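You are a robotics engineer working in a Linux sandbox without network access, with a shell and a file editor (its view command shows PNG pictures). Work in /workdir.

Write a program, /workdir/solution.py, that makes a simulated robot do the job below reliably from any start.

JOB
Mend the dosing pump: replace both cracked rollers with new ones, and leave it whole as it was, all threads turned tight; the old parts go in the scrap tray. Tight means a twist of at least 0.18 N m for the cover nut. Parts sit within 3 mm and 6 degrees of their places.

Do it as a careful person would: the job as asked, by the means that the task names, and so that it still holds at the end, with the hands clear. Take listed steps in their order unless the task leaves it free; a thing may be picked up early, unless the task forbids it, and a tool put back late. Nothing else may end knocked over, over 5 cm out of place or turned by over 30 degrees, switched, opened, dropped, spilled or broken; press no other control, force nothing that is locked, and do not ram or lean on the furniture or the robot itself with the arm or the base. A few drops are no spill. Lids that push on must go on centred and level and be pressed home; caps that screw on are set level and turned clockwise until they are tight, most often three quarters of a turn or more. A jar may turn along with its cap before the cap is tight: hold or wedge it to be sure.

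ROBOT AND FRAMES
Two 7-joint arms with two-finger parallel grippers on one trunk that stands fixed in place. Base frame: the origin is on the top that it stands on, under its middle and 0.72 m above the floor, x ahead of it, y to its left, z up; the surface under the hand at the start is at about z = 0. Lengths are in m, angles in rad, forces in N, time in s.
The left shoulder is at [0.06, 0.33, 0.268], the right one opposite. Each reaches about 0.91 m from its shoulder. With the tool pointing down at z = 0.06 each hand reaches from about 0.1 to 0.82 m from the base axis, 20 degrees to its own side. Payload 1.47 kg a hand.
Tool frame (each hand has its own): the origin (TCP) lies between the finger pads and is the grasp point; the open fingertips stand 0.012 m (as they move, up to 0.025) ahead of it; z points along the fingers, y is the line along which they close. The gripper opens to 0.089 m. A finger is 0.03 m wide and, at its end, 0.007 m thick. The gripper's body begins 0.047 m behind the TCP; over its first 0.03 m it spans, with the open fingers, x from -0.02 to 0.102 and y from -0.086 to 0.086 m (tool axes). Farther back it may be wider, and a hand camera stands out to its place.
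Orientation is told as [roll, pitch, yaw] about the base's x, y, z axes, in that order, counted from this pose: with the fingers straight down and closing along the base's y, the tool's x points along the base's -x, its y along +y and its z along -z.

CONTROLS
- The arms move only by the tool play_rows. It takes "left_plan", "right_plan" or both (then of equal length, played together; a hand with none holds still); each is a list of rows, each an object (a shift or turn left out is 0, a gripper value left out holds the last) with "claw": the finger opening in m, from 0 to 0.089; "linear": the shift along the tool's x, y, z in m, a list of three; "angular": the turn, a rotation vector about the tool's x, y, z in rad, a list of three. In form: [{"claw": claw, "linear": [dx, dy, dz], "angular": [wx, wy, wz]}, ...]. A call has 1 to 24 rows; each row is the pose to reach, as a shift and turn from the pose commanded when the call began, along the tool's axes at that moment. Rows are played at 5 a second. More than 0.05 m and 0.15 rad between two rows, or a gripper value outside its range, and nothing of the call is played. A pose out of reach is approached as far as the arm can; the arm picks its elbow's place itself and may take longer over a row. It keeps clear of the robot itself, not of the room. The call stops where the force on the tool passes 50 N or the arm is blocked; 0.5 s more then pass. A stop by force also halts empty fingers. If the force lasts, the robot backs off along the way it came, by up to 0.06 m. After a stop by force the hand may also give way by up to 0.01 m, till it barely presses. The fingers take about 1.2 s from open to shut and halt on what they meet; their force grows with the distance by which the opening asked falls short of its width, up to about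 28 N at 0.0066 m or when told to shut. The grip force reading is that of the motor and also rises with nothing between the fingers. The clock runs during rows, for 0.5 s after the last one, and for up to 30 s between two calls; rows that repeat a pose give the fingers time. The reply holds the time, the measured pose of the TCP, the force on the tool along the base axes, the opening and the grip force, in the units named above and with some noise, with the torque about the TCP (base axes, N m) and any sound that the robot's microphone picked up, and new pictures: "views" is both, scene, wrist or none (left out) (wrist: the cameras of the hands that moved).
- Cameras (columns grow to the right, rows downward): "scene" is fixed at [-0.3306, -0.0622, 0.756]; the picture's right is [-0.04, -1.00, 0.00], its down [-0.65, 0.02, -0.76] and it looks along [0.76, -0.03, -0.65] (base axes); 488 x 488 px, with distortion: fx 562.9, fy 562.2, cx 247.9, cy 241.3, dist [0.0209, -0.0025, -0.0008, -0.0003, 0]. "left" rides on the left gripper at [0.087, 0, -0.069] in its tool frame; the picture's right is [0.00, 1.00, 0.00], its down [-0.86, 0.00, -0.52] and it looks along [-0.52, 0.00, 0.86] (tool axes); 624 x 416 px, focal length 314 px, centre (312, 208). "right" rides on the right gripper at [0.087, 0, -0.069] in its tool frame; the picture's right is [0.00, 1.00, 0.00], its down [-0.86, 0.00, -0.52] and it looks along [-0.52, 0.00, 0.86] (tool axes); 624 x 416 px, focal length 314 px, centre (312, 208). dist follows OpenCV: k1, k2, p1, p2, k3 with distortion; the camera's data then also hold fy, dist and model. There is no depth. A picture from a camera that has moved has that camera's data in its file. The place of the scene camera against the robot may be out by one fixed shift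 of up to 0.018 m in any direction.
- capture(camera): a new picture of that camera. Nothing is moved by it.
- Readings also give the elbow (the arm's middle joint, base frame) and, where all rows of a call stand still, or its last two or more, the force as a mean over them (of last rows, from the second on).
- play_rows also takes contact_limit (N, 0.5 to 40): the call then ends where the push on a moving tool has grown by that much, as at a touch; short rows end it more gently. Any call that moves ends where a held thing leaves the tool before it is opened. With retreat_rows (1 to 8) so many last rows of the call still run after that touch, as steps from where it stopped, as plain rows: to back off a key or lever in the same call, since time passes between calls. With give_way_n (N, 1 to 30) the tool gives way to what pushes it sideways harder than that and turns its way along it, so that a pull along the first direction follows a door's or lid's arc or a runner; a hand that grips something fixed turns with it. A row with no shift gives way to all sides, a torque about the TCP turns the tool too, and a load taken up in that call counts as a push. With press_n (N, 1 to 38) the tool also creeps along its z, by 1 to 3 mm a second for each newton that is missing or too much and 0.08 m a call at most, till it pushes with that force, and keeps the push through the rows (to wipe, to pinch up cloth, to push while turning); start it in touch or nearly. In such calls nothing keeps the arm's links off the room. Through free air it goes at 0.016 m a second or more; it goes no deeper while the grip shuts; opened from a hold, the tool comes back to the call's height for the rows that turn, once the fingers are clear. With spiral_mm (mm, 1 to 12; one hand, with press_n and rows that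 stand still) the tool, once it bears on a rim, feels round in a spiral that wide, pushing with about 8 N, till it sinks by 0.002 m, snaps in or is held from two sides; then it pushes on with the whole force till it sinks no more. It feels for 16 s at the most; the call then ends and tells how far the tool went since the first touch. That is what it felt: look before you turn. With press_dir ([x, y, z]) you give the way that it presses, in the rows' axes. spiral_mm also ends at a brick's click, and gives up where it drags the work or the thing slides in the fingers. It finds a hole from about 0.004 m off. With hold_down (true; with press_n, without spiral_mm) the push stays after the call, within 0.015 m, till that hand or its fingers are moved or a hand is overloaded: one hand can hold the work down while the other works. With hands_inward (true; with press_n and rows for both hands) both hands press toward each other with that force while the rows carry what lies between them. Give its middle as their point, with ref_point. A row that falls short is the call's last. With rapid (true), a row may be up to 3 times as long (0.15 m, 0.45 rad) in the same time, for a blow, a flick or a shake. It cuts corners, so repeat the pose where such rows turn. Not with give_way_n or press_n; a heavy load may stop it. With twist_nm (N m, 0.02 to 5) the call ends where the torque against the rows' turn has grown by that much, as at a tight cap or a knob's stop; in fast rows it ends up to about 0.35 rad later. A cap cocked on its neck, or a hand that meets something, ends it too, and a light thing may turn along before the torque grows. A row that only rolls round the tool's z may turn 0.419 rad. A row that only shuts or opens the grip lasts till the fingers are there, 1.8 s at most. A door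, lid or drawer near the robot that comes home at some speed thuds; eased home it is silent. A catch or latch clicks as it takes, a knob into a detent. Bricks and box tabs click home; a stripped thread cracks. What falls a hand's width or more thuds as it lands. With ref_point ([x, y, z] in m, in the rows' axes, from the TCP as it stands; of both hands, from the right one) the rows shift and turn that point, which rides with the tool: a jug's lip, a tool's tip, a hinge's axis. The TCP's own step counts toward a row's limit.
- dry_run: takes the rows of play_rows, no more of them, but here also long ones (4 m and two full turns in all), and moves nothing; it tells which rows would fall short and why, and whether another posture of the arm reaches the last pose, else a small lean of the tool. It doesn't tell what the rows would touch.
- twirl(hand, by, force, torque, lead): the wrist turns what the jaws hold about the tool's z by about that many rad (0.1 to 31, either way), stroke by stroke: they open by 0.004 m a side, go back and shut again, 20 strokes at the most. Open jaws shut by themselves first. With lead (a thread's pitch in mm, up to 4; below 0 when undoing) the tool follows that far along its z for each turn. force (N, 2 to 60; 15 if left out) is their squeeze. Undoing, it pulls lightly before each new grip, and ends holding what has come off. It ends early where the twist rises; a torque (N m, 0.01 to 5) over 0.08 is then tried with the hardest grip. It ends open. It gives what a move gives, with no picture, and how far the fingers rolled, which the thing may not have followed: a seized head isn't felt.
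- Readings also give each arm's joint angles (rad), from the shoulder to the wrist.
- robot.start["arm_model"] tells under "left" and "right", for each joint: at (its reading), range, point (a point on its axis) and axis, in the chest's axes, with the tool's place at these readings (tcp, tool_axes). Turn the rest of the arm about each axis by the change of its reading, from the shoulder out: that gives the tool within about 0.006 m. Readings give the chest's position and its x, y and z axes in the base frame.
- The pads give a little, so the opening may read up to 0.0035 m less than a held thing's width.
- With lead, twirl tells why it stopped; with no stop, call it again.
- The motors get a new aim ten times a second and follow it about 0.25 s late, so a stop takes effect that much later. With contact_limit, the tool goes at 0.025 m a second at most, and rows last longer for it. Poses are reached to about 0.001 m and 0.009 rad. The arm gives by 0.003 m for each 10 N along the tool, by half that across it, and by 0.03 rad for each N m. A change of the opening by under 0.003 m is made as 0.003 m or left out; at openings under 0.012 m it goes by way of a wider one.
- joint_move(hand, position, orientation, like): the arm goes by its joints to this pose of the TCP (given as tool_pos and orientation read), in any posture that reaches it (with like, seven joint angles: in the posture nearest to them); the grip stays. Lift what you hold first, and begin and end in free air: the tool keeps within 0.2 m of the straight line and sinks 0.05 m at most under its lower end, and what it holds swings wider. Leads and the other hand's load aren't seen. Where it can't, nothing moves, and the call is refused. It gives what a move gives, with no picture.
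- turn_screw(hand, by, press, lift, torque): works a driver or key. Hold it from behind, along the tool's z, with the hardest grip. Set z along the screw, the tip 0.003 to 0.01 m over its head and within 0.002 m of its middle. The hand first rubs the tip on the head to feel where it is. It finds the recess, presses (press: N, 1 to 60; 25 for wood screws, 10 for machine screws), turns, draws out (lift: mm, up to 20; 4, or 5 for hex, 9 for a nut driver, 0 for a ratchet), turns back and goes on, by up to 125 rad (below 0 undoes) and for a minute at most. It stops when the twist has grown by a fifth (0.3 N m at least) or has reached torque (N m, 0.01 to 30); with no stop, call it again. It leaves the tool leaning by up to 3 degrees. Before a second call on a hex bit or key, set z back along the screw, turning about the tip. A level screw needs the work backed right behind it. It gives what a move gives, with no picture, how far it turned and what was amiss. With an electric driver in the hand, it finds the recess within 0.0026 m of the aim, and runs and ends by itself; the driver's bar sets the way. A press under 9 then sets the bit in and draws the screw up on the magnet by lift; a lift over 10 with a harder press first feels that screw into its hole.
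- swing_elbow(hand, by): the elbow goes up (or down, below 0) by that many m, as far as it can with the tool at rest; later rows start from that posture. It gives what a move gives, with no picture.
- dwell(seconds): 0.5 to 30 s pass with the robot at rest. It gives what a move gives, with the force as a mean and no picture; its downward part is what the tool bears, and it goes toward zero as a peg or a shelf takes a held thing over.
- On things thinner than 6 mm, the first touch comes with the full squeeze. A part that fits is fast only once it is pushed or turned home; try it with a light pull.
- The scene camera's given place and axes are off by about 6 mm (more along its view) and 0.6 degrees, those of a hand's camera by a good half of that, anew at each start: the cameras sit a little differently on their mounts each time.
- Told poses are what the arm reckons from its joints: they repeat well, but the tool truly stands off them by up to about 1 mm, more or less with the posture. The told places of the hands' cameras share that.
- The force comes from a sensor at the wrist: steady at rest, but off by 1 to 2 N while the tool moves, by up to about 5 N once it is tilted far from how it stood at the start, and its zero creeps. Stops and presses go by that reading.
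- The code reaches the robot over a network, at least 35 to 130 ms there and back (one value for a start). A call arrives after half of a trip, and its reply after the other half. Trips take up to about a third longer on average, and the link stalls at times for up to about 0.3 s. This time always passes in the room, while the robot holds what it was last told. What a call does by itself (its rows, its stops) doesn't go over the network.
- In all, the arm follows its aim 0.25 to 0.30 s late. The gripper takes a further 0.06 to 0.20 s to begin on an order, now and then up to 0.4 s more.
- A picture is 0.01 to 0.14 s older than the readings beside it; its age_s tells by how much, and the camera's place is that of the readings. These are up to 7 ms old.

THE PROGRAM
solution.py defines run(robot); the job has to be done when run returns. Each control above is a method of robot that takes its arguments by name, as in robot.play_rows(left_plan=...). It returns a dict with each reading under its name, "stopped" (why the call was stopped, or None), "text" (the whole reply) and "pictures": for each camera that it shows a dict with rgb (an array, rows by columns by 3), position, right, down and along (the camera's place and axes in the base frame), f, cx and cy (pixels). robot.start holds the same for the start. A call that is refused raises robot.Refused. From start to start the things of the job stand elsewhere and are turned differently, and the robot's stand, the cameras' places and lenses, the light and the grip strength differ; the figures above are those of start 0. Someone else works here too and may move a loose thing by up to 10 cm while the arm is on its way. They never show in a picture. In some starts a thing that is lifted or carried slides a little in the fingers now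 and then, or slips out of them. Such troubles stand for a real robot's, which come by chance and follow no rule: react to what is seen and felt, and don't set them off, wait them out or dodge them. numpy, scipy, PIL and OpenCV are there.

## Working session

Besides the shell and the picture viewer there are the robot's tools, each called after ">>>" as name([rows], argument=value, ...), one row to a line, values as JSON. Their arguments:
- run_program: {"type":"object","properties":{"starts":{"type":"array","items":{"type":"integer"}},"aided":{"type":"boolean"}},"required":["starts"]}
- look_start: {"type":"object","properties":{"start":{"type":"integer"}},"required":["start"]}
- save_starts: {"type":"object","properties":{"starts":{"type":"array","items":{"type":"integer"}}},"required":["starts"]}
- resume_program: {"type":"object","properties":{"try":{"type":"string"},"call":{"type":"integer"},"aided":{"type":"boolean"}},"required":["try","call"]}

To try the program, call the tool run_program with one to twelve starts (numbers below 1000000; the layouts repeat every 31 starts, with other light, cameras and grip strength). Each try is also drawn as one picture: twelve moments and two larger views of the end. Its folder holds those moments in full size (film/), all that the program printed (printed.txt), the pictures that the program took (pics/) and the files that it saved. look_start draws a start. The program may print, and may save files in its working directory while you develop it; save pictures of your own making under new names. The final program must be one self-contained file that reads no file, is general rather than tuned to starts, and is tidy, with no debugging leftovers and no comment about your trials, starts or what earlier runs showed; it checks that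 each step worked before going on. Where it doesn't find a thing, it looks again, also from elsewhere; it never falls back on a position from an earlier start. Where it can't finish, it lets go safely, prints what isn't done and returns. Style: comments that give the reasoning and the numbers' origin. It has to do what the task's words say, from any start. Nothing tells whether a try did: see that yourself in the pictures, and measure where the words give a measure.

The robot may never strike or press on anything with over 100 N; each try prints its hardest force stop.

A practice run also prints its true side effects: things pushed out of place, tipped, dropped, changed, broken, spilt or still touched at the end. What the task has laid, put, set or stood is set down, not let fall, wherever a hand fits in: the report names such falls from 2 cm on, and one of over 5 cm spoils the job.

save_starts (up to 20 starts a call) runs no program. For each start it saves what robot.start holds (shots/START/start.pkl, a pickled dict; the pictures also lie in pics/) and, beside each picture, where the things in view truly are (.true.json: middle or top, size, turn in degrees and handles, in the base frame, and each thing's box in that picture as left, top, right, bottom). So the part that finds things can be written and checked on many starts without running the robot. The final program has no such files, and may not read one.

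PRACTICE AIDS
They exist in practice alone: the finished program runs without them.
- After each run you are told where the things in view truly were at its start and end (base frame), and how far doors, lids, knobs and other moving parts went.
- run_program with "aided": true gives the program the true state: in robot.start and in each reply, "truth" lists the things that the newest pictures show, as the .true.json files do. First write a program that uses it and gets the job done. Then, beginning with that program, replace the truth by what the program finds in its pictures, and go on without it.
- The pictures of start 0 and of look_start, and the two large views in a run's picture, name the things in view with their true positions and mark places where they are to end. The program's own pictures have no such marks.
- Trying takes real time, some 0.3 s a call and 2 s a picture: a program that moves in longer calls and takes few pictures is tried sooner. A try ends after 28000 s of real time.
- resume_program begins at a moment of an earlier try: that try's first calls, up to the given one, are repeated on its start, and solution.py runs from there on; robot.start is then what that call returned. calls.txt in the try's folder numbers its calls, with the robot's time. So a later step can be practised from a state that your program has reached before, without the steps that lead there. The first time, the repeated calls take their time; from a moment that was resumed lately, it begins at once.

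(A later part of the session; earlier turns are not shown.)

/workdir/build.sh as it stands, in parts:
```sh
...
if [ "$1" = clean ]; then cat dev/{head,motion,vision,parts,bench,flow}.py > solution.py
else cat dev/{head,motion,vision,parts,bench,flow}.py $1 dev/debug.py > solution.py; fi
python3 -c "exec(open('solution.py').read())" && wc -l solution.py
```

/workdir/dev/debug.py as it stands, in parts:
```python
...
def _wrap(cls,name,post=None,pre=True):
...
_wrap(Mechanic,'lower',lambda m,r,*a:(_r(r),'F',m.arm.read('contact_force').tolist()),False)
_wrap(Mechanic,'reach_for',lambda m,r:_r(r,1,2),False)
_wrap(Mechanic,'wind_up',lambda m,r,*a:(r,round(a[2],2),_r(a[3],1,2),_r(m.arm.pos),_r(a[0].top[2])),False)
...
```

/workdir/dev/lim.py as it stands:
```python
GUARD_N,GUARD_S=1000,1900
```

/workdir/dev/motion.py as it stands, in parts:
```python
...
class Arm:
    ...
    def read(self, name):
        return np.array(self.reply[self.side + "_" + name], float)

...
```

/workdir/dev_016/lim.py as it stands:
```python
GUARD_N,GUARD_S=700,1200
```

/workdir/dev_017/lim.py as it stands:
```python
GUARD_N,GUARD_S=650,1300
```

>>> run_program(starts=[93,97,99,100,101,104,105,107,109,112,114,122], aided=true)

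```text
start 93: the program ran to its end; ended at 47 s after 29 calls; force stops 0; side effects: none; picture: runs/021_start93/film.png
truly, at the start (base frame, m): pump tube middle [0.361, -0.205, 0.063], turned -45.0 degrees; roller middle [0.182, -0.208, 0.012], turned -163.0 degrees; roller middle [0.219, -0.136, 0.015], turned -68.0 degrees; rotor bar middle [0.369, -0.197, 0.082], turned -45.0 degrees; pump cover middle [0.362, -0.204, 0.088], turned -45.0 degrees; rotor cap middle [0.369, -0.197, 0.094], turned -45.0 degrees; cover nut middle [0.318, -0.16, 0.118], turned -45.0 degrees; cover nut middle [0.406, -0.248, 0.118], turned -45.0 degrees; cracked roller middle [0.355, -0.182, 0.065], turned -45.0 degrees; cracked roller middle [0.384, -0.211, 0.065], turned -45.0 degrees; scrap top [0.245, -0.001, 0.007], turned 23.0 degrees; leaflet middle [0.49, 0.145, 0.133], turned -53.0 degrees; scrap tray middle [0.245, -0.001, 0.018], turned 23.0 degrees; wash arm middle [0.603, -0.542, 0.016], turned -45.0 degrees
truly, at the end (base frame, m): pump tube middle [0.361, -0.205, 0.063], turned -45.0 degrees; roller middle [0.182, -0.208, 0.012], turned -163.0 degrees; roller middle [0.219, -0.136, 0.015], turned -68.0 degrees; rotor bar middle [0.369, -0.197, 0.082], turned -45.0 degrees; pump cover middle [0.362, -0.204, 0.088], turned -45.0 degrees; rotor cap middle [0.369, -0.197, 0.094], turned -45.0 degrees; cover nut middle [0.318, -0.16, 0.118], turned -45.0 degrees; cover nut middle [0.406, -0.248, 0.118], turned -45.0 degrees; cracked roller middle [0.355, -0.182, 0.065], turned -45.0 degrees; cracked roller middle [0.384, -0.211, 0.065], turned -45.0 degrees; scrap top [0.245, -0.001, 0.007], turned 23.0 degrees; scrap tray middle [0.245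, -0.001, 0.018], turned 23.0 degrees; leaflet middle [0.49, 0.145, 0.133], turned -53.0 degrees; scrap screen middle [0.629, -0.349, 0.017], turned 46.0 degrees
    ~~~~~~~~~~~~~~~~~~~~~~~~~~~~~~~~~~~~~~~~~~~~~~~~~~~~~^^^^^^
  File "solution.py", line 1492, in g
    try: r=f(self,*a,**kw)
           ~^^^^^^^^^^^^^^
  File "solution.py", line 1329, in unscrew
    clockwise, anticlockwise = self.reach_for(nut)
                               ~~~~~~~~~~~~~~^^^^^
  File "solution.py", line 1497, in g
    o=post(self,r,*a)
TypeError: <lambda>() takes 2 positional arguments but 3 were given
calls 29 dry 9 robot 47 s wall 28 s

start 97: the program ran to its end; ended at 41 s after 25 calls; force stops 0; side effects: none; picture: runs/021_start97/film.png
truly, at the start (base frame, m): pump tube middle [0.26, -0.15, 0.063], turned -90.0 degrees; roller middle [0.268, -0.286, 0.014], turned -110.0 degrees; roller middle [0.08, -0.035, 0.012], turned 158.0 degrees; rotor bar middle [0.272, -0.15, 0.082], turned -90.0 degrees; pump cover middle [0.262, -0.15, 0.088], turned -90.0 degrees; rotor cap middle [0.272, -0.15, 0.094], turned -90.0 degrees; cover nut middle [0.262, -0.088, 0.118], turned -90.0 degrees; cover nut middle [0.262, -0.212, 0.118], turned -90.0 degrees; cracked roller middle [0.272, -0.171, 0.065], turned -90.0 degrees; scrap top [0.255, 0.24, 0.007], turned -90.0 degrees; leaflet middle [0.588, -0.045, 0.133], turned -101.0 degrees; scrap screen middle [0.348, -0.442, 0.017], turned 1.0 degrees
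truly, at the end (base frame, m): pump tube middle [0.26, -0.15, 0.063], turned -90.0 degrees; roller middle [0.268, -0.286, 0.014], turned -110.0 degrees; roller middle [0.08, -0.035, 0.012], turned 158.0 degrees; rotor bar middle [0.272, -0.15, 0.082], turned -90.0 degrees; pump cover middle [0.262, -0.15, 0.088], turned -90.0 degrees; rotor cap middle [0.272, -0.15, 0.094], turned -90.0 degrees; cover nut middle [0.262, -0.088, 0.118], turned -90.0 degrees; cover nut middle [0.262, -0.212, 0.118], turned -90.0 degrees; scrap top [0.255, 0.24, 0.007], turned -90.0 degrees; leaflet middle [0.588, -0.045, 0.133], turned -101.0 degrees; scrap tray middle [0.255, 0.24, 0.018], turned -90.0 degrees; scrap screen middle [0.348, -0.442, 0.017], turned 1.0 degrees; scrap screen middle [0.35, -0.603, 0.017], turned -1.0 degrees; rinse arm middle [0.257, -0.565, 0.014], turned -90.0 degrees; wash arm middle [0.193, -0.56, 0.016], turned -90.0 degrees
    ~~~~~~~~~~~~~~~~~~~~~~~~~~~~~~~~~~~~~~~~~~~~~~~~~~~~~^^^^^^
  File "solution.py", line 1492, in g
    try: r=f(self,*a,**kw)
           ~^^^^^^^^^^^^^^
  File "solution.py", line 1329, in unscrew
    clockwise, anticlockwise = self.reach_for(nut)
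                               ~~~~~~~~~~~~~~^^^^^
  File "solution.py", line 1497, in g
    o=post(self,r,*a)
TypeError: <lambda>() takes 2 positional arguments but 3 were given
calls 25 dry 8 robot 40 s wall 25 s

start 99: the program ran to its end; ended at 50 s after 27 calls; force stops 0; side effects: none; picture: runs/021_start99/film.png
truly, at the start (base frame, m): pump tube middle [0.361, -0.205, 0.063], turned -45.0 degrees; roller middle [0.151, -0.277, 0.012], turned -162.0 degrees; roller middle [0.184, -0.182, 0.012], turned 174.0 degrees; rotor bar middle [0.369, -0.197, 0.082], turned -45.0 degrees; pump cover middle [0.362, -0.204, 0.088], turned -45.0 degrees; rotor cap middle [0.369, -0.197, 0.094], turned -45.0 degrees; cover nut middle [0.318, -0.16, 0.118], turned -45.0 degrees; cover nut middle [0.406, -0.247, 0.118], turned -45.0 degrees; cracked roller middle [0.355, -0.182, 0.065], turned -45.0 degrees; cracked roller middle [0.384, -0.211, 0.065], turned -45.0 degrees; scrap top [0.256, -0.001, 0.007], turned 21.0 degrees; leaflet middle [0.499, 0.115, 0.133], turned -36.0 degrees; scrap screen middle [0.629, -0.349, 0.017], turned 46.0 degrees; rinse arm middle [0.652, -0.501, 0.014], turned -45.0 degrees; scrap tray middle [0.256, -0.001, 0.018], turned 21.0 degrees; wash arm middle [0.603, -0.542, 0.016], turned -45.0 degrees
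truly, at the end (base frame, m): pump tube middle [0.361, -0.205, 0.063], turned -45.0 degrees; roller middle [0.151, -0.277, 0.012], turned -162.0 degrees; roller middle [0.184, -0.182, 0.012], turned 174.0 degrees; rotor bar middle [0.369, -0.197, 0.082], turned -45.0 degrees; pump cover middle [0.362, -0.204, 0.088], turned -45.0 degrees; rotor cap middle [0.369, -0.197, 0.094], turned -45.0 degrees; cover nut middle [0.318, -0.16, 0.118], turned -45.0 degrees; cover nut middle [0.406, -0.247, 0.118], turned -45.0 degrees; cracked roller middle [0.355, -0.182, 0.065], turned -45.0 degrees; cracked roller middle [0.384, -0.211, 0.065], turned -45.0 degrees; scrap top [0.256, -0.001, 0.007], turned 21.0 degrees; scrap tray middle [0.256, -0.001, 0.018], turned 21.0 degrees; leaflet middle [0.499, 0.115, 0.133], turned -36.0 degrees; scrap screen middle [0.629, -0.349, 0.017], turned 46.0 degrees
    ~~~~~~~~~~~~~~~~~~~~~~~~~~~~~~~~~~~~~~~~~~~~~~~~~~~~~^^^^^^
  File "solution.py", line 1492, in g
    try: r=f(self,*a,**kw)
           ~^^^^^^^^^^^^^^
  File "solution.py", line 1329, in unscrew
    clockwise, anticlockwise = self.reach_for(nut)
                               ~~~~~~~~~~~~~~^^^^^
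  File "solution.py", line 1497, in g
    o=post(self,r,*a)
TypeError: <lambda>() takes 2 positional arguments but 3 were given
calls 27 dry 8 robot 50 s wall 29 s

start 100: the program ran to its end; ended at 42 s after 25 calls; force stops 0; side effects: none; picture: runs/021_start100/film.png
truly, at the start (base frame, m): pump tube middle [0.26, -0.15, 0.063], turned -90.0 degrees; roller middle [0.14, -0.252, 0.012], turned -29.0 degrees; rotor bar middle [0.272, -0.15, 0.082], turned -90.0 degrees; pump cover middle [0.262, -0.15, 0.088], turned -90.0 degrees; rotor cap middle [0.272, -0.15, 0.094], turned -90.0 degrees; cover nut middle [0.262, -0.088, 0.118], turned -90.0 degrees; cover nut middle [0.262, -0.212, 0.118], turned -90.0 degrees; cracked roller middle [0.272, -0.129, 0.065], turned -90.0 degrees; cracked roller middle [0.272, -0.171, 0.065], turned -90.0 degrees; scrap screen middle [0.348, -0.442, 0.017], turned 1.0 degrees; leaflet middle [0.577, -0.049, 0.133], turned -82.0 degrees; scrap screen middle [0.35, -0.603, 0.017], turned -1.0 degrees; rinse arm middle [0.257, -0.565, 0.014], turned -90.0 degrees
truly, at the end (base frame, m): pump tube middle [0.26, -0.15, 0.063], turned -90.0 degrees; roller middle [0.14, -0.252, 0.012], turned -29.0 degrees; roller middle [0.12, -0.066, 0.012], turned 179.0 degrees; rotor bar middle [0.272, -0.15, 0.082], turned -90.0 degrees; pump cover middle [0.262, -0.15, 0.088], turned -90.0 degrees; rotor cap middle [0.272, -0.15, 0.094], turned -90.0 degrees; cover nut middle [0.262, -0.088, 0.118], turned -90.0 degrees; cover nut middle [0.262, -0.212, 0.118], turned -90.0 degrees; cracked roller middle [0.272, -0.129, 0.065], turned -90.0 degrees; cracked roller middle [0.272, -0.171, 0.065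], turned -90.0 degrees; scrap top [0.182, 0.193, 0.007], turned 14.0 degrees; leaflet middle [0.577, -0.049, 0.133], turned -82.0 degrees; scrap tray middle [0.182, 0.193, 0.018], turned 14.0 degrees; scrap screen middle [0.348, -0.442, 0.017], turned 1.0 degrees; scrap screen middle [0.35, -0.603, 0.017], turned -1.0 degrees; rinse arm middle [0.257, -0.565, 0.014], turned -90.0 degrees
    ~~~~~~~~~~~~~~~~~~~~~~~~~~~~~~~~~~~~~~~~~~~~~~~~~~~~~^^^^^^
  File "solution.py", line 1492, in g
    try: r=f(self,*a,**kw)
           ~^^^^^^^^^^^^^^
  File "solution.py", line 1329, in unscrew
    clockwise, anticlockwise = self.reach_for(nut)
                               ~~~~~~~~~~~~~~^^^^^
  File "solution.py", line 1497, in g
    o=post(self,r,*a)
TypeError: <lambda>() takes 2 positional arguments but 3 were given
calls 25 dry 8 robot 42 s wall 24 s

start 101: the program ran to its end; ended at 44 s after 27 calls; force stops 0; side effects: none; picture: runs/021_start101/film.png
truly, at the start (base frame, m): pump tube middle [0.26, -0.15, 0.063], turned -90.0 degrees; roller middle [0.153, -0.254, 0.012], turned 38.0 degrees; roller middle [0.237, 0.023, 0.015], turned -152.0 degrees; rotor bar middle [0.272, -0.15, 0.082], turned -90.0 degrees; pump cover middle [0.262, -0.15, 0.088], turned -90.0 degrees; rotor cap middle [0.272, -0.15, 0.094], turned -90.0 degrees; cover nut middle [0.262, -0.088, 0.118], turned -90.0 degrees; cover nut middle [0.262, -0.212, 0.118], turned -90.0 degrees; cracked roller middle [0.272, -0.171, 0.065], turned -90.0 degrees; scrap top [0.255, 0.24, 0.007], turned -90.0 degrees; leaflet middle [0.607, -0.031, 0.133], turned -88.0 degrees; scrap screen middle [0.348, -0.442, 0.017], turned 1.0 degrees
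truly, at the end (base frame, m): pump tube middle [0.26, -0.15, 0.063], turned -90.0 degrees; roller middle [0.153, -0.254, 0.012], turned 38.0 degrees; roller middle [0.237, 0.023, 0.015], turned -152.0 degrees; rotor bar middle [0.272, -0.15, 0.082], turned -90.0 degrees; pump cover middle [0.262, -0.15, 0.088], turned -90.0 degrees; rotor cap middle [0.272, -0.15, 0.094], turned -90.0 degrees; cover nut middle [0.262, -0.088, 0.118], turned -90.0 degrees; cover nut middle [0.262, -0.212, 0.118], turned -90.0 degrees; scrap top [0.255, 0.24, 0.007], turned -90.0 degrees; leaflet middle [0.607, -0.031, 0.133], turned -88.0 degrees; scrap tray middle [0.255, 0.24, 0.018], turned -90.0 degrees; scrap screen middle [0.348, -0.442, 0.017], turned 1.0 degrees; scrap screen middle [0.35, -0.603, 0.017], turned -1.0 degrees; rinse arm middle [0.257, -0.565, 0.014], turned -90.0 degrees; wash arm middle [0.193, -0.56, 0.016], turned -90.0 degrees
    ~~~~~~~~~~~~~~~~~~~~~~~~~~~~~~~~~~~~~~~~~~~~~~~~~~~~~^^^^^^
  File "solution.py", line 1492, in g
    try: r=f(self,*a,**kw)
           ~^^^^^^^^^^^^^^
  File "solution.py", line 1329, in unscrew
    clockwise, anticlockwise = self.reach_for(nut)
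                               ~~~~~~~~~~~~~~^^^^^
  File "solution.py", line 1497, in g
    o=post(self,r,*a)
TypeError: <lambda>() takes 2 positional arguments but 3 were given
calls 27 dry 8 robot 44 s wall 26 s

start 104: the program ran to its end; ended at 43 s after 25 calls; force stops 0; side effects: none; picture: runs/021_start104/film.png
truly, at the start (base frame, m): pump tube middle [0.26, -0.25, 0.063], turned -90.0 degrees; roller middle [0.333, -0.108, 0.015], turned 141.0 degrees; roller middle [0.377, -0.197, 0.015], turned -63.0 degrees; rotor bar middle [0.272, -0.25, 0.082], turned -90.0 degrees; pump cover middle [0.262, -0.25, 0.088], turned -90.0 degrees; rotor cap middle [0.272, -0.25, 0.094], turned -90.0 degrees; cover nut middle [0.262, -0.188, 0.118], turned -90.0 degrees; cover nut middle [0.262, -0.312, 0.118], turned -90.0 degrees; cracked roller middle [0.272, -0.229, 0.065], turned -90.0 degrees; cracked roller middle [0.272, -0.271, 0.065], turned -90.0 degrees; scrap top [0.162, -0.064, 0.007], turned 90.0 degrees; leaflet middle [0.544, -0.031, 0.133], turned -87.0 degrees; scrap screen middle [0.348, -0.542, 0.017], turned 1.0 degrees; scrap tray middle [0.161, -0.064, 0.018], turned 90.0 degrees; scrap screen middle [0.35, -0.703, 0.017], turned -1.0 degrees
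truly, at the end (base frame, m): pump tube middle [0.26, -0.25, 0.063], turned -90.0 degrees; roller middle [0.333, -0.108, 0.015], turned 141.0 degrees; roller middle [0.377, -0.197, 0.015], turned -63.0 degrees; rotor bar middle [0.272, -0.25, 0.082], turned -90.0 degrees; pump cover middle [0.262, -0.25, 0.088], turned -90.0 degrees; rotor cap middle [0.272, -0.25, 0.094], turned -90.0 degrees; cover nut middle [0.262, -0.188, 0.118], turned -90.0 degrees; cover nut middle [0.262, -0.312, 0.118], turned -90.0 degrees; cracked roller middle [0.272, -0.229, 0.065], turned -90.0 degrees; cracked roller middle [0.272, -0.271, 0.065], turned -90.0 degrees; scrap top [0.162, -0.064, 0.007], turned 90.0 degrees; scrap tray middle [0.161, -0.064, 0.018], turned 90.0 degrees; leaflet middle [0.544, -0.031, 0.133], turned -87.0 degrees; scrap screen middle [0.348, -0.542, 0.017], turned 1.0 degrees; scrap screen middle [0.35, -0.703, 0.017], turned -1.0 degrees; rinse arm middle [0.257, -0.665, 0.014], turned -90.0 degrees
    ~~~~~~~~~~~~~~~~~~~~~~~~~~~~~~~~~~~~~~~~~~~~~~~~~~~~~^^^^^^
  File "solution.py", line 1492, in g
    try: r=f(self,*a,**kw)
           ~^^^^^^^^^^^^^^
  File "solution.py", line 1329, in unscrew
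    clockwise, anticlockwise = self.reach_for(nut)
                               ~~~~~~~~~~~~~~^^^^^
  File "solution.py", line 1497, in g
    o=post(self,r,*a)
TypeError: <lambda>() takes 2 positional arguments but 3 were given
calls 25 dry 8 robot 43 s wall 26 s

start 105: the program ran to its end; ended at 43 s after 25 calls; force stops 0; side effects: none; picture: runs/021_start105/film.png
truly, at the start (base frame, m): pump tube middle [0.21, -0.2, 0.063], turned -90.0 degrees; roller middle [0.358, -0.171, 0.015], turned 77.0 degrees; roller middle [0.101, -0.142, 0.012], turned 112.0 degrees; rotor bar middle [0.222, -0.2, 0.082], turned -90.0 degrees; pump cover middle [0.212, -0.2, 0.088], turned -90.0 degrees; rotor cap middle [0.222, -0.2, 0.094], turned -90.0 degrees; cover nut middle [0.212, -0.138, 0.118], turned -90.0 degrees; cover nut middle [0.212, -0.262, 0.118], turned -90.0 degrees; cracked roller middle [0.222, -0.179, 0.065], turned -90.0 degrees; cracked roller middle [0.222, -0.221, 0.065], turned -90.0 degrees; scrap top [0.146, 0.055, 0.007], turned 86.0 degrees; scrap screen middle [0.298, -0.492, 0.017], turned 1.0 degrees; leaflet middle [0.536, -0.01, 0.133], turned -90.0 degrees; scrap screen middle [0.3, -0.653, 0.017], turned -1.0 degrees; scrap tray middle [0.146, 0.055, 0.018], turned 86.0 degrees
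truly, at the end (base frame, m): pump tube middle [0.21, -0.2, 0.063], turned -90.0 degrees; roller middle [0.358, -0.171, 0.015], turned 77.0 degrees; roller middle [0.101, -0.142, 0.012], turned 112.0 degrees; rotor bar middle [0.222, -0.2, 0.082], turned -90.0 degrees; pump cover middle [0.212, -0.2, 0.088], turned -90.0 degrees; rotor cap middle [0.222, -0.2, 0.094], turned -90.0 degrees; cover nut middle [0.212, -0.138, 0.118], turned -90.0 degrees; cover nut middle [0.212, -0.262, 0.118], turned -90.0 degrees; cracked roller middle [0.222, -0.221, 0.065], turned -90.0 degrees; scrap top [0.146, 0.055, 0.007], turned 86.0 degrees; scrap tray middle [0.146, 0.055, 0.018], turned 86.0 degrees; leaflet middle [0.536, -0.01, 0.133], turned -90.0 degrees; scrap screen middle [0.298, -0.492, 0.017], turned 1.0 degrees; scrap screen middle [0.3, -0.653, 0.017], turned -1.0 degrees; rinse arm middle [0.207, -0.615, 0.014], turned -90.0 degrees
    ~~~~~~~~~~~~~~~~~~~~~~~~~~~~~~~~~~~~~~~~~~~~~~~~~~~~~^^^^^^
  File "solution.py", line 1492, in g
    try: r=f(self,*a,**kw)
           ~^^^^^^^^^^^^^^
  File "solution.py", line 1329, in unscrew
    clockwise, anticlockwise = self.reach_for(nut)
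                               ~~~~~~~~~~~~~~^^^^^
  File "solution.py", line 1497, in g
    o=post(self,r,*a)
TypeError: <lambda>() takes 2 positional arguments but 3 were given
calls 25 dry 8 robot 43 s wall 26 s

start 107: the program ran to its end; ended at 41 s after 25 calls; force stops 0; side effects: none; picture: runs/021_start107/film.png
truly, at the start (base frame, m): pump tube middle [0.21, -0.2, 0.063], turned -90.0 degrees; roller middle [0.169, -0.309, 0.015], turned -89.0 degrees; roller middle [0.153, -0.013, 0.015], turned -16.0 degrees; rotor bar middle [0.222, -0.2, 0.082], turned -90.0 degrees; pump cover middle [0.212, -0.2, 0.088], turned -90.0 degrees; rotor cap middle [0.222, -0.2, 0.094], turned -90.0 degrees; cover nut middle [0.212, -0.138, 0.118], turned -90.0 degrees; cover nut middle [0.212, -0.262, 0.118], turned -90.0 degrees; cracked roller middle [0.222, -0.179, 0.065], turned -90.0 degrees; cracked roller middle [0.222, -0.221, 0.065], turned -90.0 degrees; scrap top [0.176, 0.137, 0.007], turned -14.0 degrees; scrap screen middle [0.298, -0.492, 0.017], turned 1.0 degrees; scrap screen middle [0.3, -0.653, 0.017], turned -1.0 degrees; leaflet middle [0.527, -0.065, 0.133], turned -81.0 degrees; scrap tray middle [0.176, 0.137, 0.018], turned -14.0 degrees
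truly, at the end (base frame, m): pump tube middle [0.21, -0.2, 0.063], turned -90.0 degrees; roller middle [0.169, -0.309, 0.015], turned -89.0 degrees; roller middle [0.153, -0.013, 0.015], turned -16.0 degrees; rotor bar middle [0.222, -0.2, 0.082], turned -90.0 degrees; pump cover middle [0.212, -0.2, 0.088], turned -90.0 degrees; rotor cap middle [0.222, -0.2, 0.094], turned -90.0 degrees; cover nut middle [0.212, -0.138, 0.118], turned -90.0 degrees; cover nut middle [0.212, -0.262, 0.118], turned -90.0 degrees; cracked roller middle [0.222, -0.221, 0.065], turned -90.0 degrees; scrap top [0.176, 0.137, 0.007], turned -14.0 degrees; scrap tray middle [0.176, 0.137, 0.018], turned -14.0 degrees; leaflet middle [0.527, -0.065, 0.133], turned -81.0 degrees; scrap screen middle [0.298, -0.492, 0.017], turned 1.0 degrees; scrap screen middle [0.3, -0.653, 0.017], turned -1.0 degrees; rinse arm middle [0.207, -0.615, 0.014], turned -90.0 degrees
    ~~~~~~~~~~~~~~~~~~~~~~~~~~~~~~~~~~~~~~~~~~~~~~~~~~~~~^^^^^^
  File "solution.py", line 1492, in g
    try: r=f(self,*a,**kw)
           ~^^^^^^^^^^^^^^
  File "solution.py", line 1329, in unscrew
    clockwise, anticlockwise = self.reach_for(nut)
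                               ~~~~~~~~~~~~~~^^^^^
  File "solution.py", line 1497, in g
    o=post(self,r,*a)
TypeError: <lambda>() takes 2 positional arguments but 3 were given
calls 25 dry 8 robot 41 s wall 26 s

start 109: the program ran to its end; ended at 64 s after 36 calls; force stops 0; side effects: none; picture: runs/021_start109/film.png
truly, at the start (base frame, m): pump tube middle [0.361, -0.276, 0.063], turned -45.0 degrees; roller middle [0.227, -0.293, 0.012], turned 173.0 degrees; roller middle [0.293, -0.161, 0.015], turned 130.0 degrees; rotor bar middle [0.369, -0.267, 0.082], turned -45.0 degrees; pump cover middle [0.362, -0.274, 0.088], turned -45.0 degrees; rotor cap middle [0.369, -0.267, 0.094], turned -45.0 degrees; cover nut middle [0.318, -0.231, 0.118], turned -45.0 degrees; cover nut middle [0.406, -0.318, 0.118], turned -45.0 degrees; cracked roller middle [0.355, -0.253, 0.065], turned -45.0 degrees; cracked roller middle [0.384, -0.282, 0.065], turned -45.0 degrees; scrap top [0.163, -0.05, 0.007], turned 101.0 degrees; leaflet middle [0.421, 0.038, 0.133], turned -44.0 degrees; scrap screen middle [0.629, -0.42, 0.017], turned 46.0 degrees; rinse arm middle [0.652, -0.571, 0.014], turned -45.0 degrees; scrap screen middle [0.745, -0.532, 0.017], turned 44.0 degrees; wash arm middle [0.603, -0.613, 0.016], turned -45.0 degrees
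truly, at the end (base frame, m): pump tube middle [0.361, -0.276, 0.063], turned -45.0 degrees; roller middle [0.227, -0.293, 0.012], turned 173.0 degrees; roller middle [0.293, -0.161, 0.015], turned 130.0 degrees; rotor bar middle [0.369, -0.267, 0.082], turned -45.0 degrees; pump cover middle [0.362, -0.274, 0.088], turned -45.0 degrees; rotor cap middle [0.369, -0.267, 0.094], turned -45.0 degrees; cover nut middle [0.318, -0.231, 0.118], turned -45.0 degrees; cover nut middle [0.406, -0.318, 0.118], turned -45.0 degrees; cracked roller middle [0.355, -0.253, 0.065], turned -45.0 degrees; cracked roller middle [0.384, -0.282, 0.065], turned -45.0 degrees; scrap top [0.163, -0.05, 0.007], turned 101.0 degrees; scrap tray middle [0.163, -0.05, 0.018], turned 101.0 degrees; leaflet middle [0.421, 0.038, 0.133], turned -44.0 degrees; scrap screen middle [0.629, -0.42, 0.017], turned 46.0 degrees
    ~~~~~~~~~~~~~~~~~~~~~~~~~~~~~~~~~~~~~~~~~~~~~~~~~~~~~^^^^^^
  File "solution.py", line 1492, in g
    try: r=f(self,*a,**kw)
           ~^^^^^^^^^^^^^^
  File "solution.py", line 1329, in unscrew
    clockwise, anticlockwise = self.reach_for(nut)
                               ~~~~~~~~~~~~~~^^^^^
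  File "solution.py", line 1497, in g
    o=post(self,r,*a)
TypeError: <lambda>() takes 2 positional arguments but 3 were given
calls 36 dry 9 robot 64 s wall 31 s

start 112: the program ran to its end; ended at 41 s after 25 calls; force stops 0; side effects: none; picture: runs/021_start112/film.png
truly, at the start (base frame, m): pump tube middle [0.26, -0.15, 0.063], turned -90.0 degrees; roller middle [0.12, -0.227, 0.012], turned -90.0 degrees; roller middle [0.377, -0.114, 0.015], turned 139.0 degrees; rotor bar middle [0.272, -0.15, 0.082], turned -90.0 degrees; pump cover middle [0.262, -0.15, 0.088], turned -90.0 degrees; rotor cap middle [0.272, -0.15, 0.094], turned -90.0 degrees; cover nut middle [0.262, -0.088, 0.118], turned -90.0 degrees; cover nut middle [0.262, -0.212, 0.118], turned -90.0 degrees; cracked roller middle [0.272, -0.171, 0.065], turned -90.0 degrees; scrap top [0.255, 0.24, 0.007], turned -90.0 degrees; leaflet middle [0.575, -0.048, 0.133], turned -74.0 degrees; scrap screen middle [0.348, -0.442, 0.017], turned 1.0 degrees; scrap screen middle [0.35, -0.603, 0.017], turned -1.0 degrees; scrap tray middle [0.255, 0.24, 0.018], turned -90.0 degrees
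truly, at the end (base frame, m): pump tube middle [0.26, -0.15, 0.063], turned -90.0 degrees; roller middle [0.12, -0.227, 0.012], turned -90.0 degrees; roller middle [0.377, -0.114, 0.015], turned 139.0 degrees; rotor bar middle [0.272, -0.15, 0.082], turned -90.0 degrees; pump cover middle [0.262, -0.15, 0.088], turned -90.0 degrees; rotor cap middle [0.272, -0.15, 0.094], turned -90.0 degrees; cover nut middle [0.262, -0.088, 0.118], turned -90.0 degrees; cover nut middle [0.262, -0.212, 0.118], turned -90.0 degrees; cracked roller middle [0.272, -0.171, 0.065], turned -90.0 degrees; scrap top [0.255, 0.24, 0.007], turned -90.0 degrees; leaflet middle [0.575, -0.048, 0.133], turned -74.0 degrees; scrap tray middle [0.255, 0.24, 0.018], turned -90.0 degrees; scrap screen middle [0.348, -0.442, 0.017], turned 1.0 degrees; scrap screen middle [0.35, -0.603, 0.017], turned -1.0 degrees; rinse arm middle [0.257, -0.565, 0.014], turned -90.0 degrees; wash arm middle [0.193, -0.56, 0.016], turned -90.0 degrees
    ~~~~~~~~~~~~~~~~~~~~~~~~~~~~~~~~~~~~~~~~~~~~~~~~~~~~~^^^^^^
  File "solution.py", line 1492, in g
    try: r=f(self,*a,**kw)
           ~^^^^^^^^^^^^^^
  File "solution.py", line 1329, in unscrew
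    clockwise, anticlockwise = self.reach_for(nut)
                               ~~~~~~~~~~~~~~^^^^^
  File "solution.py", line 1497, in g
    o=post(self,r,*a)
TypeError: <lambda>() takes 2 positional arguments but 3 were given
calls 25 dry 8 robot 41 s wall 25 s

start 114: the program ran to its end; ended at 41 s after 25 calls; force stops 0; side effects: none; picture: runs/021_start114/film.png
truly, at the start (base frame, m): pump tube middle [0.16, -0.15, 0.063], turned -90.0 degrees; roller middle [0.076, -0.254, 0.015], turned -103.0 degrees; roller middle [0.19, 0.07, 0.015], turned -36.0 degrees; rotor bar middle [0.172, -0.15, 0.082], turned -90.0 degrees; pump cover middle [0.162, -0.15, 0.088], turned -90.0 degrees; rotor cap middle [0.172, -0.15, 0.094], turned -90.0 degrees; cover nut middle [0.162, -0.088, 0.118], turned -90.0 degrees; cover nut middle [0.162, -0.212, 0.118], turned -90.0 degrees; cracked roller middle [0.172, -0.129, 0.065], turned -90.0 degrees; cracked roller middle [0.172, -0.171, 0.065], turned -90.0 degrees; scrap top [0.142, 0.184, 0.007], turned 72.0 degrees; leaflet middle [0.495, -0.02, 0.133], turned -100.0 degrees; scrap screen middle [0.248, -0.442, 0.017], turned 1.0 degrees; scrap screen middle [0.25, -0.603, 0.017], turned -1.0 degrees
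truly, at the end (base frame, m): pump tube middle [0.16, -0.15, 0.063], turned -90.0 degrees; roller middle [0.076, -0.254, 0.015], turned -103.0 degrees; roller middle [0.19, 0.07, 0.015], turned -36.0 degrees; rotor bar middle [0.172, -0.15, 0.082], turned -90.0 degrees; pump cover middle [0.162, -0.15, 0.088], turned -90.0 degrees; rotor cap middle [0.172, -0.15, 0.094], turned -90.0 degrees; cover nut middle [0.162, -0.088, 0.118], turned -90.0 degrees; cover nut middle [0.162, -0.212, 0.118], turned -90.0 degrees; cracked roller middle [0.172, -0.129, 0.065], turned -90.0 degrees; cracked roller middle [0.172, -0.171, 0.065], turned -90.0 degrees; scrap top [0.142, 0.184, 0.007], turned 72.0 degrees; scrap tray middle [0.142, 0.184, 0.018], turned 72.0 degrees; leaflet middle [0.495, -0.02, 0.133], turned -100.0 degrees; scrap screen middle [0.248, -0.442, 0.017], turned 1.0 degrees; scrap screen middle [0.25, -0.603, 0.017], turned -1.0 degrees
    ~~~~~~~~~~~~~~~~~~~~~~~~~~~~~~~~~~~~~~~~~~~~~~~~~~~~~^^^^^^
  File "solution.py", line 1492, in g
    try: r=f(self,*a,**kw)
           ~^^^^^^^^^^^^^^
  File "solution.py", line 1329, in unscrew
    clockwise, anticlockwise = self.reach_for(nut)
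                               ~~~~~~~~~~~~~~^^^^^
  File "solution.py", line 1497, in g
    o=post(self,r,*a)
TypeError: <lambda>() takes 2 positional arguments but 3 were given
calls 25 dry 8 robot 41 s wall 23 s

start 122: the program ran to its end; ended at 40 s after 25 calls; force stops 0; side effects: none; picture: runs/021_start122/film.png
truly, at the start (base frame, m): pump tube middle [0.16, -0.15, 0.063], turned -90.0 degrees; roller middle [0.057, -0.056, 0.012], turned -180.0 degrees; roller middle [0.011, 0.109, 0.012], turned -95.0 degrees; rotor bar middle [0.172, -0.15, 0.082], turned -90.0 degrees; pump cover middle [0.162, -0.15, 0.088], turned -90.0 degrees; rotor cap middle [0.172, -0.15, 0.094], turned -90.0 degrees; cover nut middle [0.162, -0.088, 0.118], turned -90.0 degrees; cover nut middle [0.162, -0.212, 0.118], turned -90.0 degrees; cracked roller middle [0.172, -0.129, 0.065], turned -90.0 degrees; cracked roller middle [0.172, -0.171, 0.065], turned -90.0 degrees; scrap top [0.145, 0.169, 0.007], turned -52.0 degrees; leaflet middle [0.49, 0.017, 0.133], turned -97.0 degrees; scrap screen middle [0.25, -0.603, 0.017], turned -1.0 degrees; rinse arm middle [0.157, -0.565, 0.014], turned -90.0 degrees; wash arm middle [0.093, -0.56, 0.016], turned -90.0 degrees; leaflet middle [0.459, -0.87, 0.133], turned -90.0 degrees
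truly, at the end (base frame, m): pump tube middle [0.16, -0.15, 0.063], turned -90.0 degrees; roller middle [0.057, -0.056, 0.012], turned -180.0 degrees; roller middle [0.011, 0.109, 0.012], turned -95.0 degrees; rotor bar middle [0.172, -0.15, 0.082], turned -90.0 degrees; pump cover middle [0.162, -0.15, 0.088], turned -90.0 degrees; rotor cap middle [0.172, -0.15, 0.094], turned -90.0 degrees; cover nut middle [0.162, -0.088, 0.118], turned -90.0 degrees; cover nut middle [0.162, -0.212, 0.118], turned -90.0 degrees; cracked roller middle [0.172, -0.129, 0.065], turned -90.0 degrees; cracked roller middle [0.172, -0.171, 0.065], turned -90.0 degrees; scrap top [0.145, 0.169, 0.007], turned -52.0 degrees; scrap tray middle [0.145, 0.169, 0.018], turned -52.0 degrees; leaflet middle [0.49, 0.017, 0.133], turned -97.0 degrees; scrap screen middle [0.248, -0.442, 0.017], turned 1.0 degrees; scrap screen middle [0.25, -0.603, 0.017], turned -1.0 degrees
    ~~~~~~~~~~~~~~~~~~~~~~~~~~~~~~~~~~~~~~~~~~~~~~~~~~~~~^^^^^^
  File "solution.py", line 1492, in g
    try: r=f(self,*a,**kw)
           ~^^^^^^^^^^^^^^
  File "solution.py", line 1329, in unscrew
    clockwise, anticlockwise = self.reach_for(nut)
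                               ~~~~~~~~~~~~~~^^^^^
  File "solution.py", line 1497, in g
    o=post(self,r,*a)
TypeError: <lambda>() takes 2 positional arguments but 3 were given
calls 25 dry 8 robot 40 s wall 22 s
```

```bash
cd /workdir && python3 - <<'E'
f='dev/debug.py'; s=open(f).read()
s=s.replace("_wrap(Mechanic,'reach_for',lambda m,r:","_wrap(Mechanic,'reach_for',lambda m,r,*a:")
s=s.replace("            o=post(self,r,*a)\n","            try: o=post(self,r,*a)\n            except Exception as e: o='logerr %r'%e\n")
open(f,'w').write(s)
E
./build.sh dev/lim.py; grep -h "park ->\|measure_pump ->" runs/021*/log.txt | sed 's/.*park -> //; s/.*measure_pump -> //' | cut -c1-130; rm -rf runs/021*
```

```text
1543 solution.py
('right', [328.2, -598.5, 429.6], [2.121, 0.283, -2.955, 1.744, 0.051, 1.674, -0.054])
([261.1, -150.2], -1.568, 'err', [([-0.9, -0.2], (0.002))], 'mount', [-0.0007, 0.0002, 0.0005, 0.0007, -0.0046, -0.0007], 'gains',
('right', [328.7, -598.6, 429.6], [2.114, 0.281, -2.948, 1.742, 0.051, 1.676, -0.054])
([262.4, -150.1], -1.58, 'err', [([0.4, -0.1], (-0.009))], 'mount', [0.0012, 0.0022, 0.0031, -0.0004, 0.0009, 0.0002], 'gains', [1
('right', [328.5, -598.6, 429.7], [2.115, 0.283, -2.95, 1.744, 0.051, 1.676, -0.052])
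([261.9, -250.1], -1.571, 'err', [([-0.1, -0.1], (-0.0))], 'mount', [-0.0003, 0.0047, -0.0028, -0.0007, 0.0041, 0.0011], 'gains', 
('right', [328.0, -598.6, 429.8], [2.121, 0.283, -2.955, 1.744, 0.049, 1.674, -0.051])
([211.4, -199.3], -1.566, 'err', [([-0.6, 0.7], (0.005))], 'mount', [0.0001, 0.0008, 0.0016, -0.0001, -0.0071, -0.0017], 'gains', 
('right', [329.3, -599.1, 429.6], [2.108, 0.281, -2.943, 1.742, 0.052, 1.672, -0.054])
([211.9, -199.8], -1.57, 'err', [([-0.1, 0.2], (0.001))], 'mount', [0.003, -0.0044, -0.0025, 0.0008, 0.0029, 0.0005], 'gains', [0.
('left', [272.9, 181.1, 429.9], [0.538, -0.654, 0.04, 2.025, 0.026, 1.77, -2.241])
([361.6, -274.9], -0.788, 'err', [([-0.4, -0.9], (-0.002))], 'mount', [0.0022, 0.0013, 0.0028, -0.0004, 0.0017, 0.0005], 'gains', 
('right', [328.4, -599.2, 430.2], [2.11, 0.281, -2.946, 1.74, 0.049, 1.676, -0.052])
([261.9, -149.5], -1.566, 'err', [([-0.1, 0.5], (0.005))], 'mount', [-0.0015, 0.0036, -0.0031, -0.0006, -0.0005, -0.0], 'gains', [
('right', [329.1, -598.6, 430.4], [2.117, 0.283, -2.953, 1.742, 0.056, 1.674, -0.052])
([161.7, -150.4], -1.57, 'err', [([-0.3, -0.4], (0.001))], 'mount', [0.0013, 0.0007, 0.0021, 0.0002, -0.0034, -0.0019], 'gains', [
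('right', [328.6, -598.6, 429.8], [2.11, 0.278, -2.946, 1.738, 0.052, 1.681, -0.052])
([161.4, -149.3], -1.575, 'err', [([-0.6, 0.7], (-0.004))], 'mount', [0.0016, -0.0022, -0.004, 0.0031, 0.0001, -0.0003], 'gains', 
('right', [328.5, -598.9, 429.3], [2.115, 0.283, -2.951, 1.745, 0.054, 1.672, -0.054])
([362.4, -202.9], -0.786, 'err', [([0.4, 1.1], (-0.0))], 'mount', [-0.0007, 0.0006, 0.0101, 0.0002, -0.0003, -0.0003], 'gains', [1
('right', [328.4, -598.3, 430.2], [2.124, 0.281, -2.958, 1.742, 0.052, 1.676, -0.052])
([261.0, -149.8], -1.576, 'err', [([-1.0, 0.2], (-0.006))], 'mount', [0.001, -0.0026, -0.0001, 0.0019, 0.0045, 0.0006], 'gains', [
('right', [328.6, -598.7, 429.7], [2.114, 0.279, -2.95, 1.74, 0.052, 1.679, -0.056])
([362.2, -204.5], 5.494, 'err', [([0.2, -0.5], (-0.004))], 'mount', [-0.0016, 0.0044, 0.0047, -0.0002, 0.0055, 0.0023], 'gains', [
```

>>> run_program(starts=[114,122,109], aided=true)

```text
start 114: the program ran to its end; ended at 515 s after 266 calls; force stops 0; side effects: none; picture: runs/022_start114/film.png
truly, at the start (base frame, m): pump tube middle [0.16, -0.15, 0.063], turned -90.0 degrees; roller middle [0.076, -0.254, 0.015], turned -103.0 degrees; roller middle [0.19, 0.07, 0.015], turned -36.0 degrees; rotor bar middle [0.172, -0.15, 0.082], turned -90.0 degrees; pump cover middle [0.162, -0.15, 0.088], turned -90.0 degrees; rotor cap middle [0.172, -0.15, 0.094], turned -90.0 degrees; cover nut middle [0.162, -0.088, 0.118], turned -90.0 degrees; cover nut middle [0.162, -0.212, 0.118], turned -90.0 degrees; cracked roller middle [0.172, -0.129, 0.065], turned -90.0 degrees; cracked roller middle [0.172, -0.171, 0.065], turned -90.0 degrees; scrap top [0.142, 0.184, 0.007], turned 72.0 degrees; leaflet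 middle [0.495, -0.02, 0.133], turned -100.0 degrees; scrap screen middle [0.248, -0.442, 0.017], turned 1.0 degrees; scrap screen middle [0.25, -0.603, 0.017], turned -1.0 degrees
truly, at the end (base frame, m): pump tube middle [0.16, -0.15, 0.063], turned -90.0 degrees; roller middle [0.076, -0.254, 0.015], turned -103.0 degrees; roller middle [0.172, -0.13, 0.065], turned -136.0 degrees; rotor bar middle [0.14, -0.001, 0.008], turned 0.0 degrees; pump cover middle [0.285, 0.024, 0.04], turned -105.0 degrees; rotor cap middle [0.285, -0.12, 0.01], turned -140.0 degrees; cover nut middle [0.29, -0.24, 0.012], turned -107.0 degrees; cover nut middle [-0.031, -0.17, 0.009], turned 12.0 degrees; cracked roller middle [0.162, 0.186, 0.019], turned -90.0 degrees; cracked roller middle [0.153, 0.149, 0.019], turned -120.0 degrees; scrap top [0.142, 0.184, 0.007], turned 72.0 degrees; pump barrel middle [0.275, 0.66, 0.049], turned -90.0 degrees; scrap screen middle [0.25, -0.603, 0.017], turned -1.0 degrees
Trying again: the right arm has no way there
Trying again: the right arm has no way there
Trying again: the right arm has no way there
Trying again: the right arm has no way there
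Stopped: the right arm has no way there
Not done: fit new roller, fit rotor bar, fit rotor cap, fit cover, fit nut, fit nut
calls 266 dry 39 robot 515 s wall 336 s

start 122: the program ran to its end; ended at 464 s after 403 calls; force stops 0; side effects: none; picture: runs/022_start122/film.png
truly, at the start (base frame, m): pump tube middle [0.16, -0.15, 0.063], turned -90.0 degrees; roller middle [0.057, -0.056, 0.012], turned -180.0 degrees; roller middle [0.011, 0.109, 0.012], turned -95.0 degrees; rotor bar middle [0.172, -0.15, 0.082], turned -90.0 degrees; pump cover middle [0.162, -0.15, 0.088], turned -90.0 degrees; rotor cap middle [0.172, -0.15, 0.094], turned -90.0 degrees; cover nut middle [0.162, -0.088, 0.118], turned -90.0 degrees; cover nut middle [0.162, -0.212, 0.118], turned -90.0 degrees; cracked roller middle [0.172, -0.129, 0.065], turned -90.0 degrees; cracked roller middle [0.172, -0.171, 0.065], turned -90.0 degrees; scrap top [0.145, 0.169, 0.007], turned -52.0 degrees; leaflet middle [0.49, 0.017, 0.133], turned -97.0 degrees; scrap screen middle [0.25, -0.603, 0.017], turned -1.0 degrees; rinse arm middle [0.157, -0.565, 0.014], turned -90.0 degrees; wash arm middle [0.093, -0.56, 0.016], turned -90.0 degrees; leaflet middle [0.459, -0.87, 0.133], turned -90.0 degrees
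truly, at the end (base frame, m): pump tube middle [0.16, -0.15, 0.063], turned -90.0 degrees; roller middle [0.057, -0.056, 0.012], turned -180.0 degrees; roller middle [0.011, 0.109, 0.012], turned -95.0 degrees; rotor bar middle [0.172, -0.15, 0.082], turned -90.0 degrees; pump cover middle [0.162, -0.15, 0.088], turned -90.0 degrees; rotor cap middle [0.172, -0.15, 0.094], turned -90.0 degrees; cover nut middle [0.29, -0.185, 0.012], turned -104.0 degrees; cover nut middle [0.261, -0.262, 0.016], turned 105.0 degrees; cracked roller middle [0.172, -0.129, 0.065], turned -90.0 degrees; cracked roller middle [0.172, -0.171, 0.065], turned -90.0 degrees; scrap top [0.145, 0.169, 0.007], turned -52.0 degrees; leaflet middle [0.509, 0.019, 0.133], turned -92.0 degrees; scrap tray middle [0.145, 0.169, 0.018], turned -52.0 degrees; scrap screen middle [0.25, -0.603, 0.017], turned -1.0 degrees
Trying again: the nut slipped out of the fingers
Trying again: the nut is not to be seen
Trying again: the right arm has no way there
Trying again: the nut is not to be seen
Stopped: the nut is not to be seen
Not done: remove nut, remove cover, remove rotor cap, remove rotor bar, remove cracked roller, remove cracked roller, fit new roller, fit new roller, fit rotor bar, fit r
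calls 403 dry 181 robot 464 s wall 403 s

start 109: the program ran to its end; ended at 730 s after 423 calls; force stops 0; side effects: none; picture: runs/022_start109/film.png
truly, at the start (base frame, m): pump tube middle [0.361, -0.276, 0.063], turned -45.0 degrees; roller middle [0.227, -0.293, 0.012], turned 173.0 degrees; roller middle [0.293, -0.161, 0.015], turned 130.0 degrees; rotor bar middle [0.369, -0.267, 0.082], turned -45.0 degrees; pump cover middle [0.362, -0.274, 0.088], turned -45.0 degrees; rotor cap middle [0.369, -0.267, 0.094], turned -45.0 degrees; cover nut middle [0.318, -0.231, 0.118], turned -45.0 degrees; cover nut middle [0.406, -0.318, 0.118], turned -45.0 degrees; cracked roller middle [0.355, -0.253, 0.065], turned -45.0 degrees; cracked roller middle [0.384, -0.282, 0.065], turned -45.0 degrees; scrap top [0.163, -0.05, 0.007], turned 101.0 degrees; leaflet middle [0.421, 0.038, 0.133], turned -44.0 degrees; scrap screen middle [0.629, -0.42, 0.017], turned 46.0 degrees; rinse arm middle [0.652, -0.571, 0.014], turned -45.0 degrees; scrap screen middle [0.745, -0.532, 0.017], turned 44.0 degrees; wash arm middle [0.603, -0.613, 0.016], turned -45.0 degrees
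truly, at the end (base frame, m): pump tube middle [0.361, -0.276, 0.063], turned -45.0 degrees; roller middle [0.383, -0.282, 0.065], turned 58.0 degrees; roller middle [0.355, -0.253, 0.065], turned -5.0 degrees; rotor bar middle [0.369, -0.267, 0.082], turned -45.0 degrees; pump cover middle [0.362, -0.274, 0.088], turned -46.0 degrees; rotor cap middle [0.369, -0.267, 0.094], turned -36.0 degrees; cover nut middle [0.318, -0.231, 0.118], turned -12.0 degrees; cover nut middle [0.406, -0.318, 0.118], turned -136.0 degrees; cracked roller middle [0.162, -0.051, 0.019], turned 30.0 degrees; cracked roller middle [0.145, -0.084, 0.019], turned 89.0 degrees; scrap top [0.163, -0.05, 0.007], turned 101.0 degrees; scrap screen middle [0.629, -0.42, 0.017], turned 46.0 degrees; leaflet middle [0.421, 0.038, 0.133], turned -44.0 degrees; rinse arm middle [0.652, -0.571, 0.014], turned -45.0 degrees; wash arm middle [0.603, -0.613, 0.016], turned -45.0 degrees
Trying again: the cover slipped out of the fingers
The pump is mended.
calls 423 dry 55 robot 730 s wall 527 s
```

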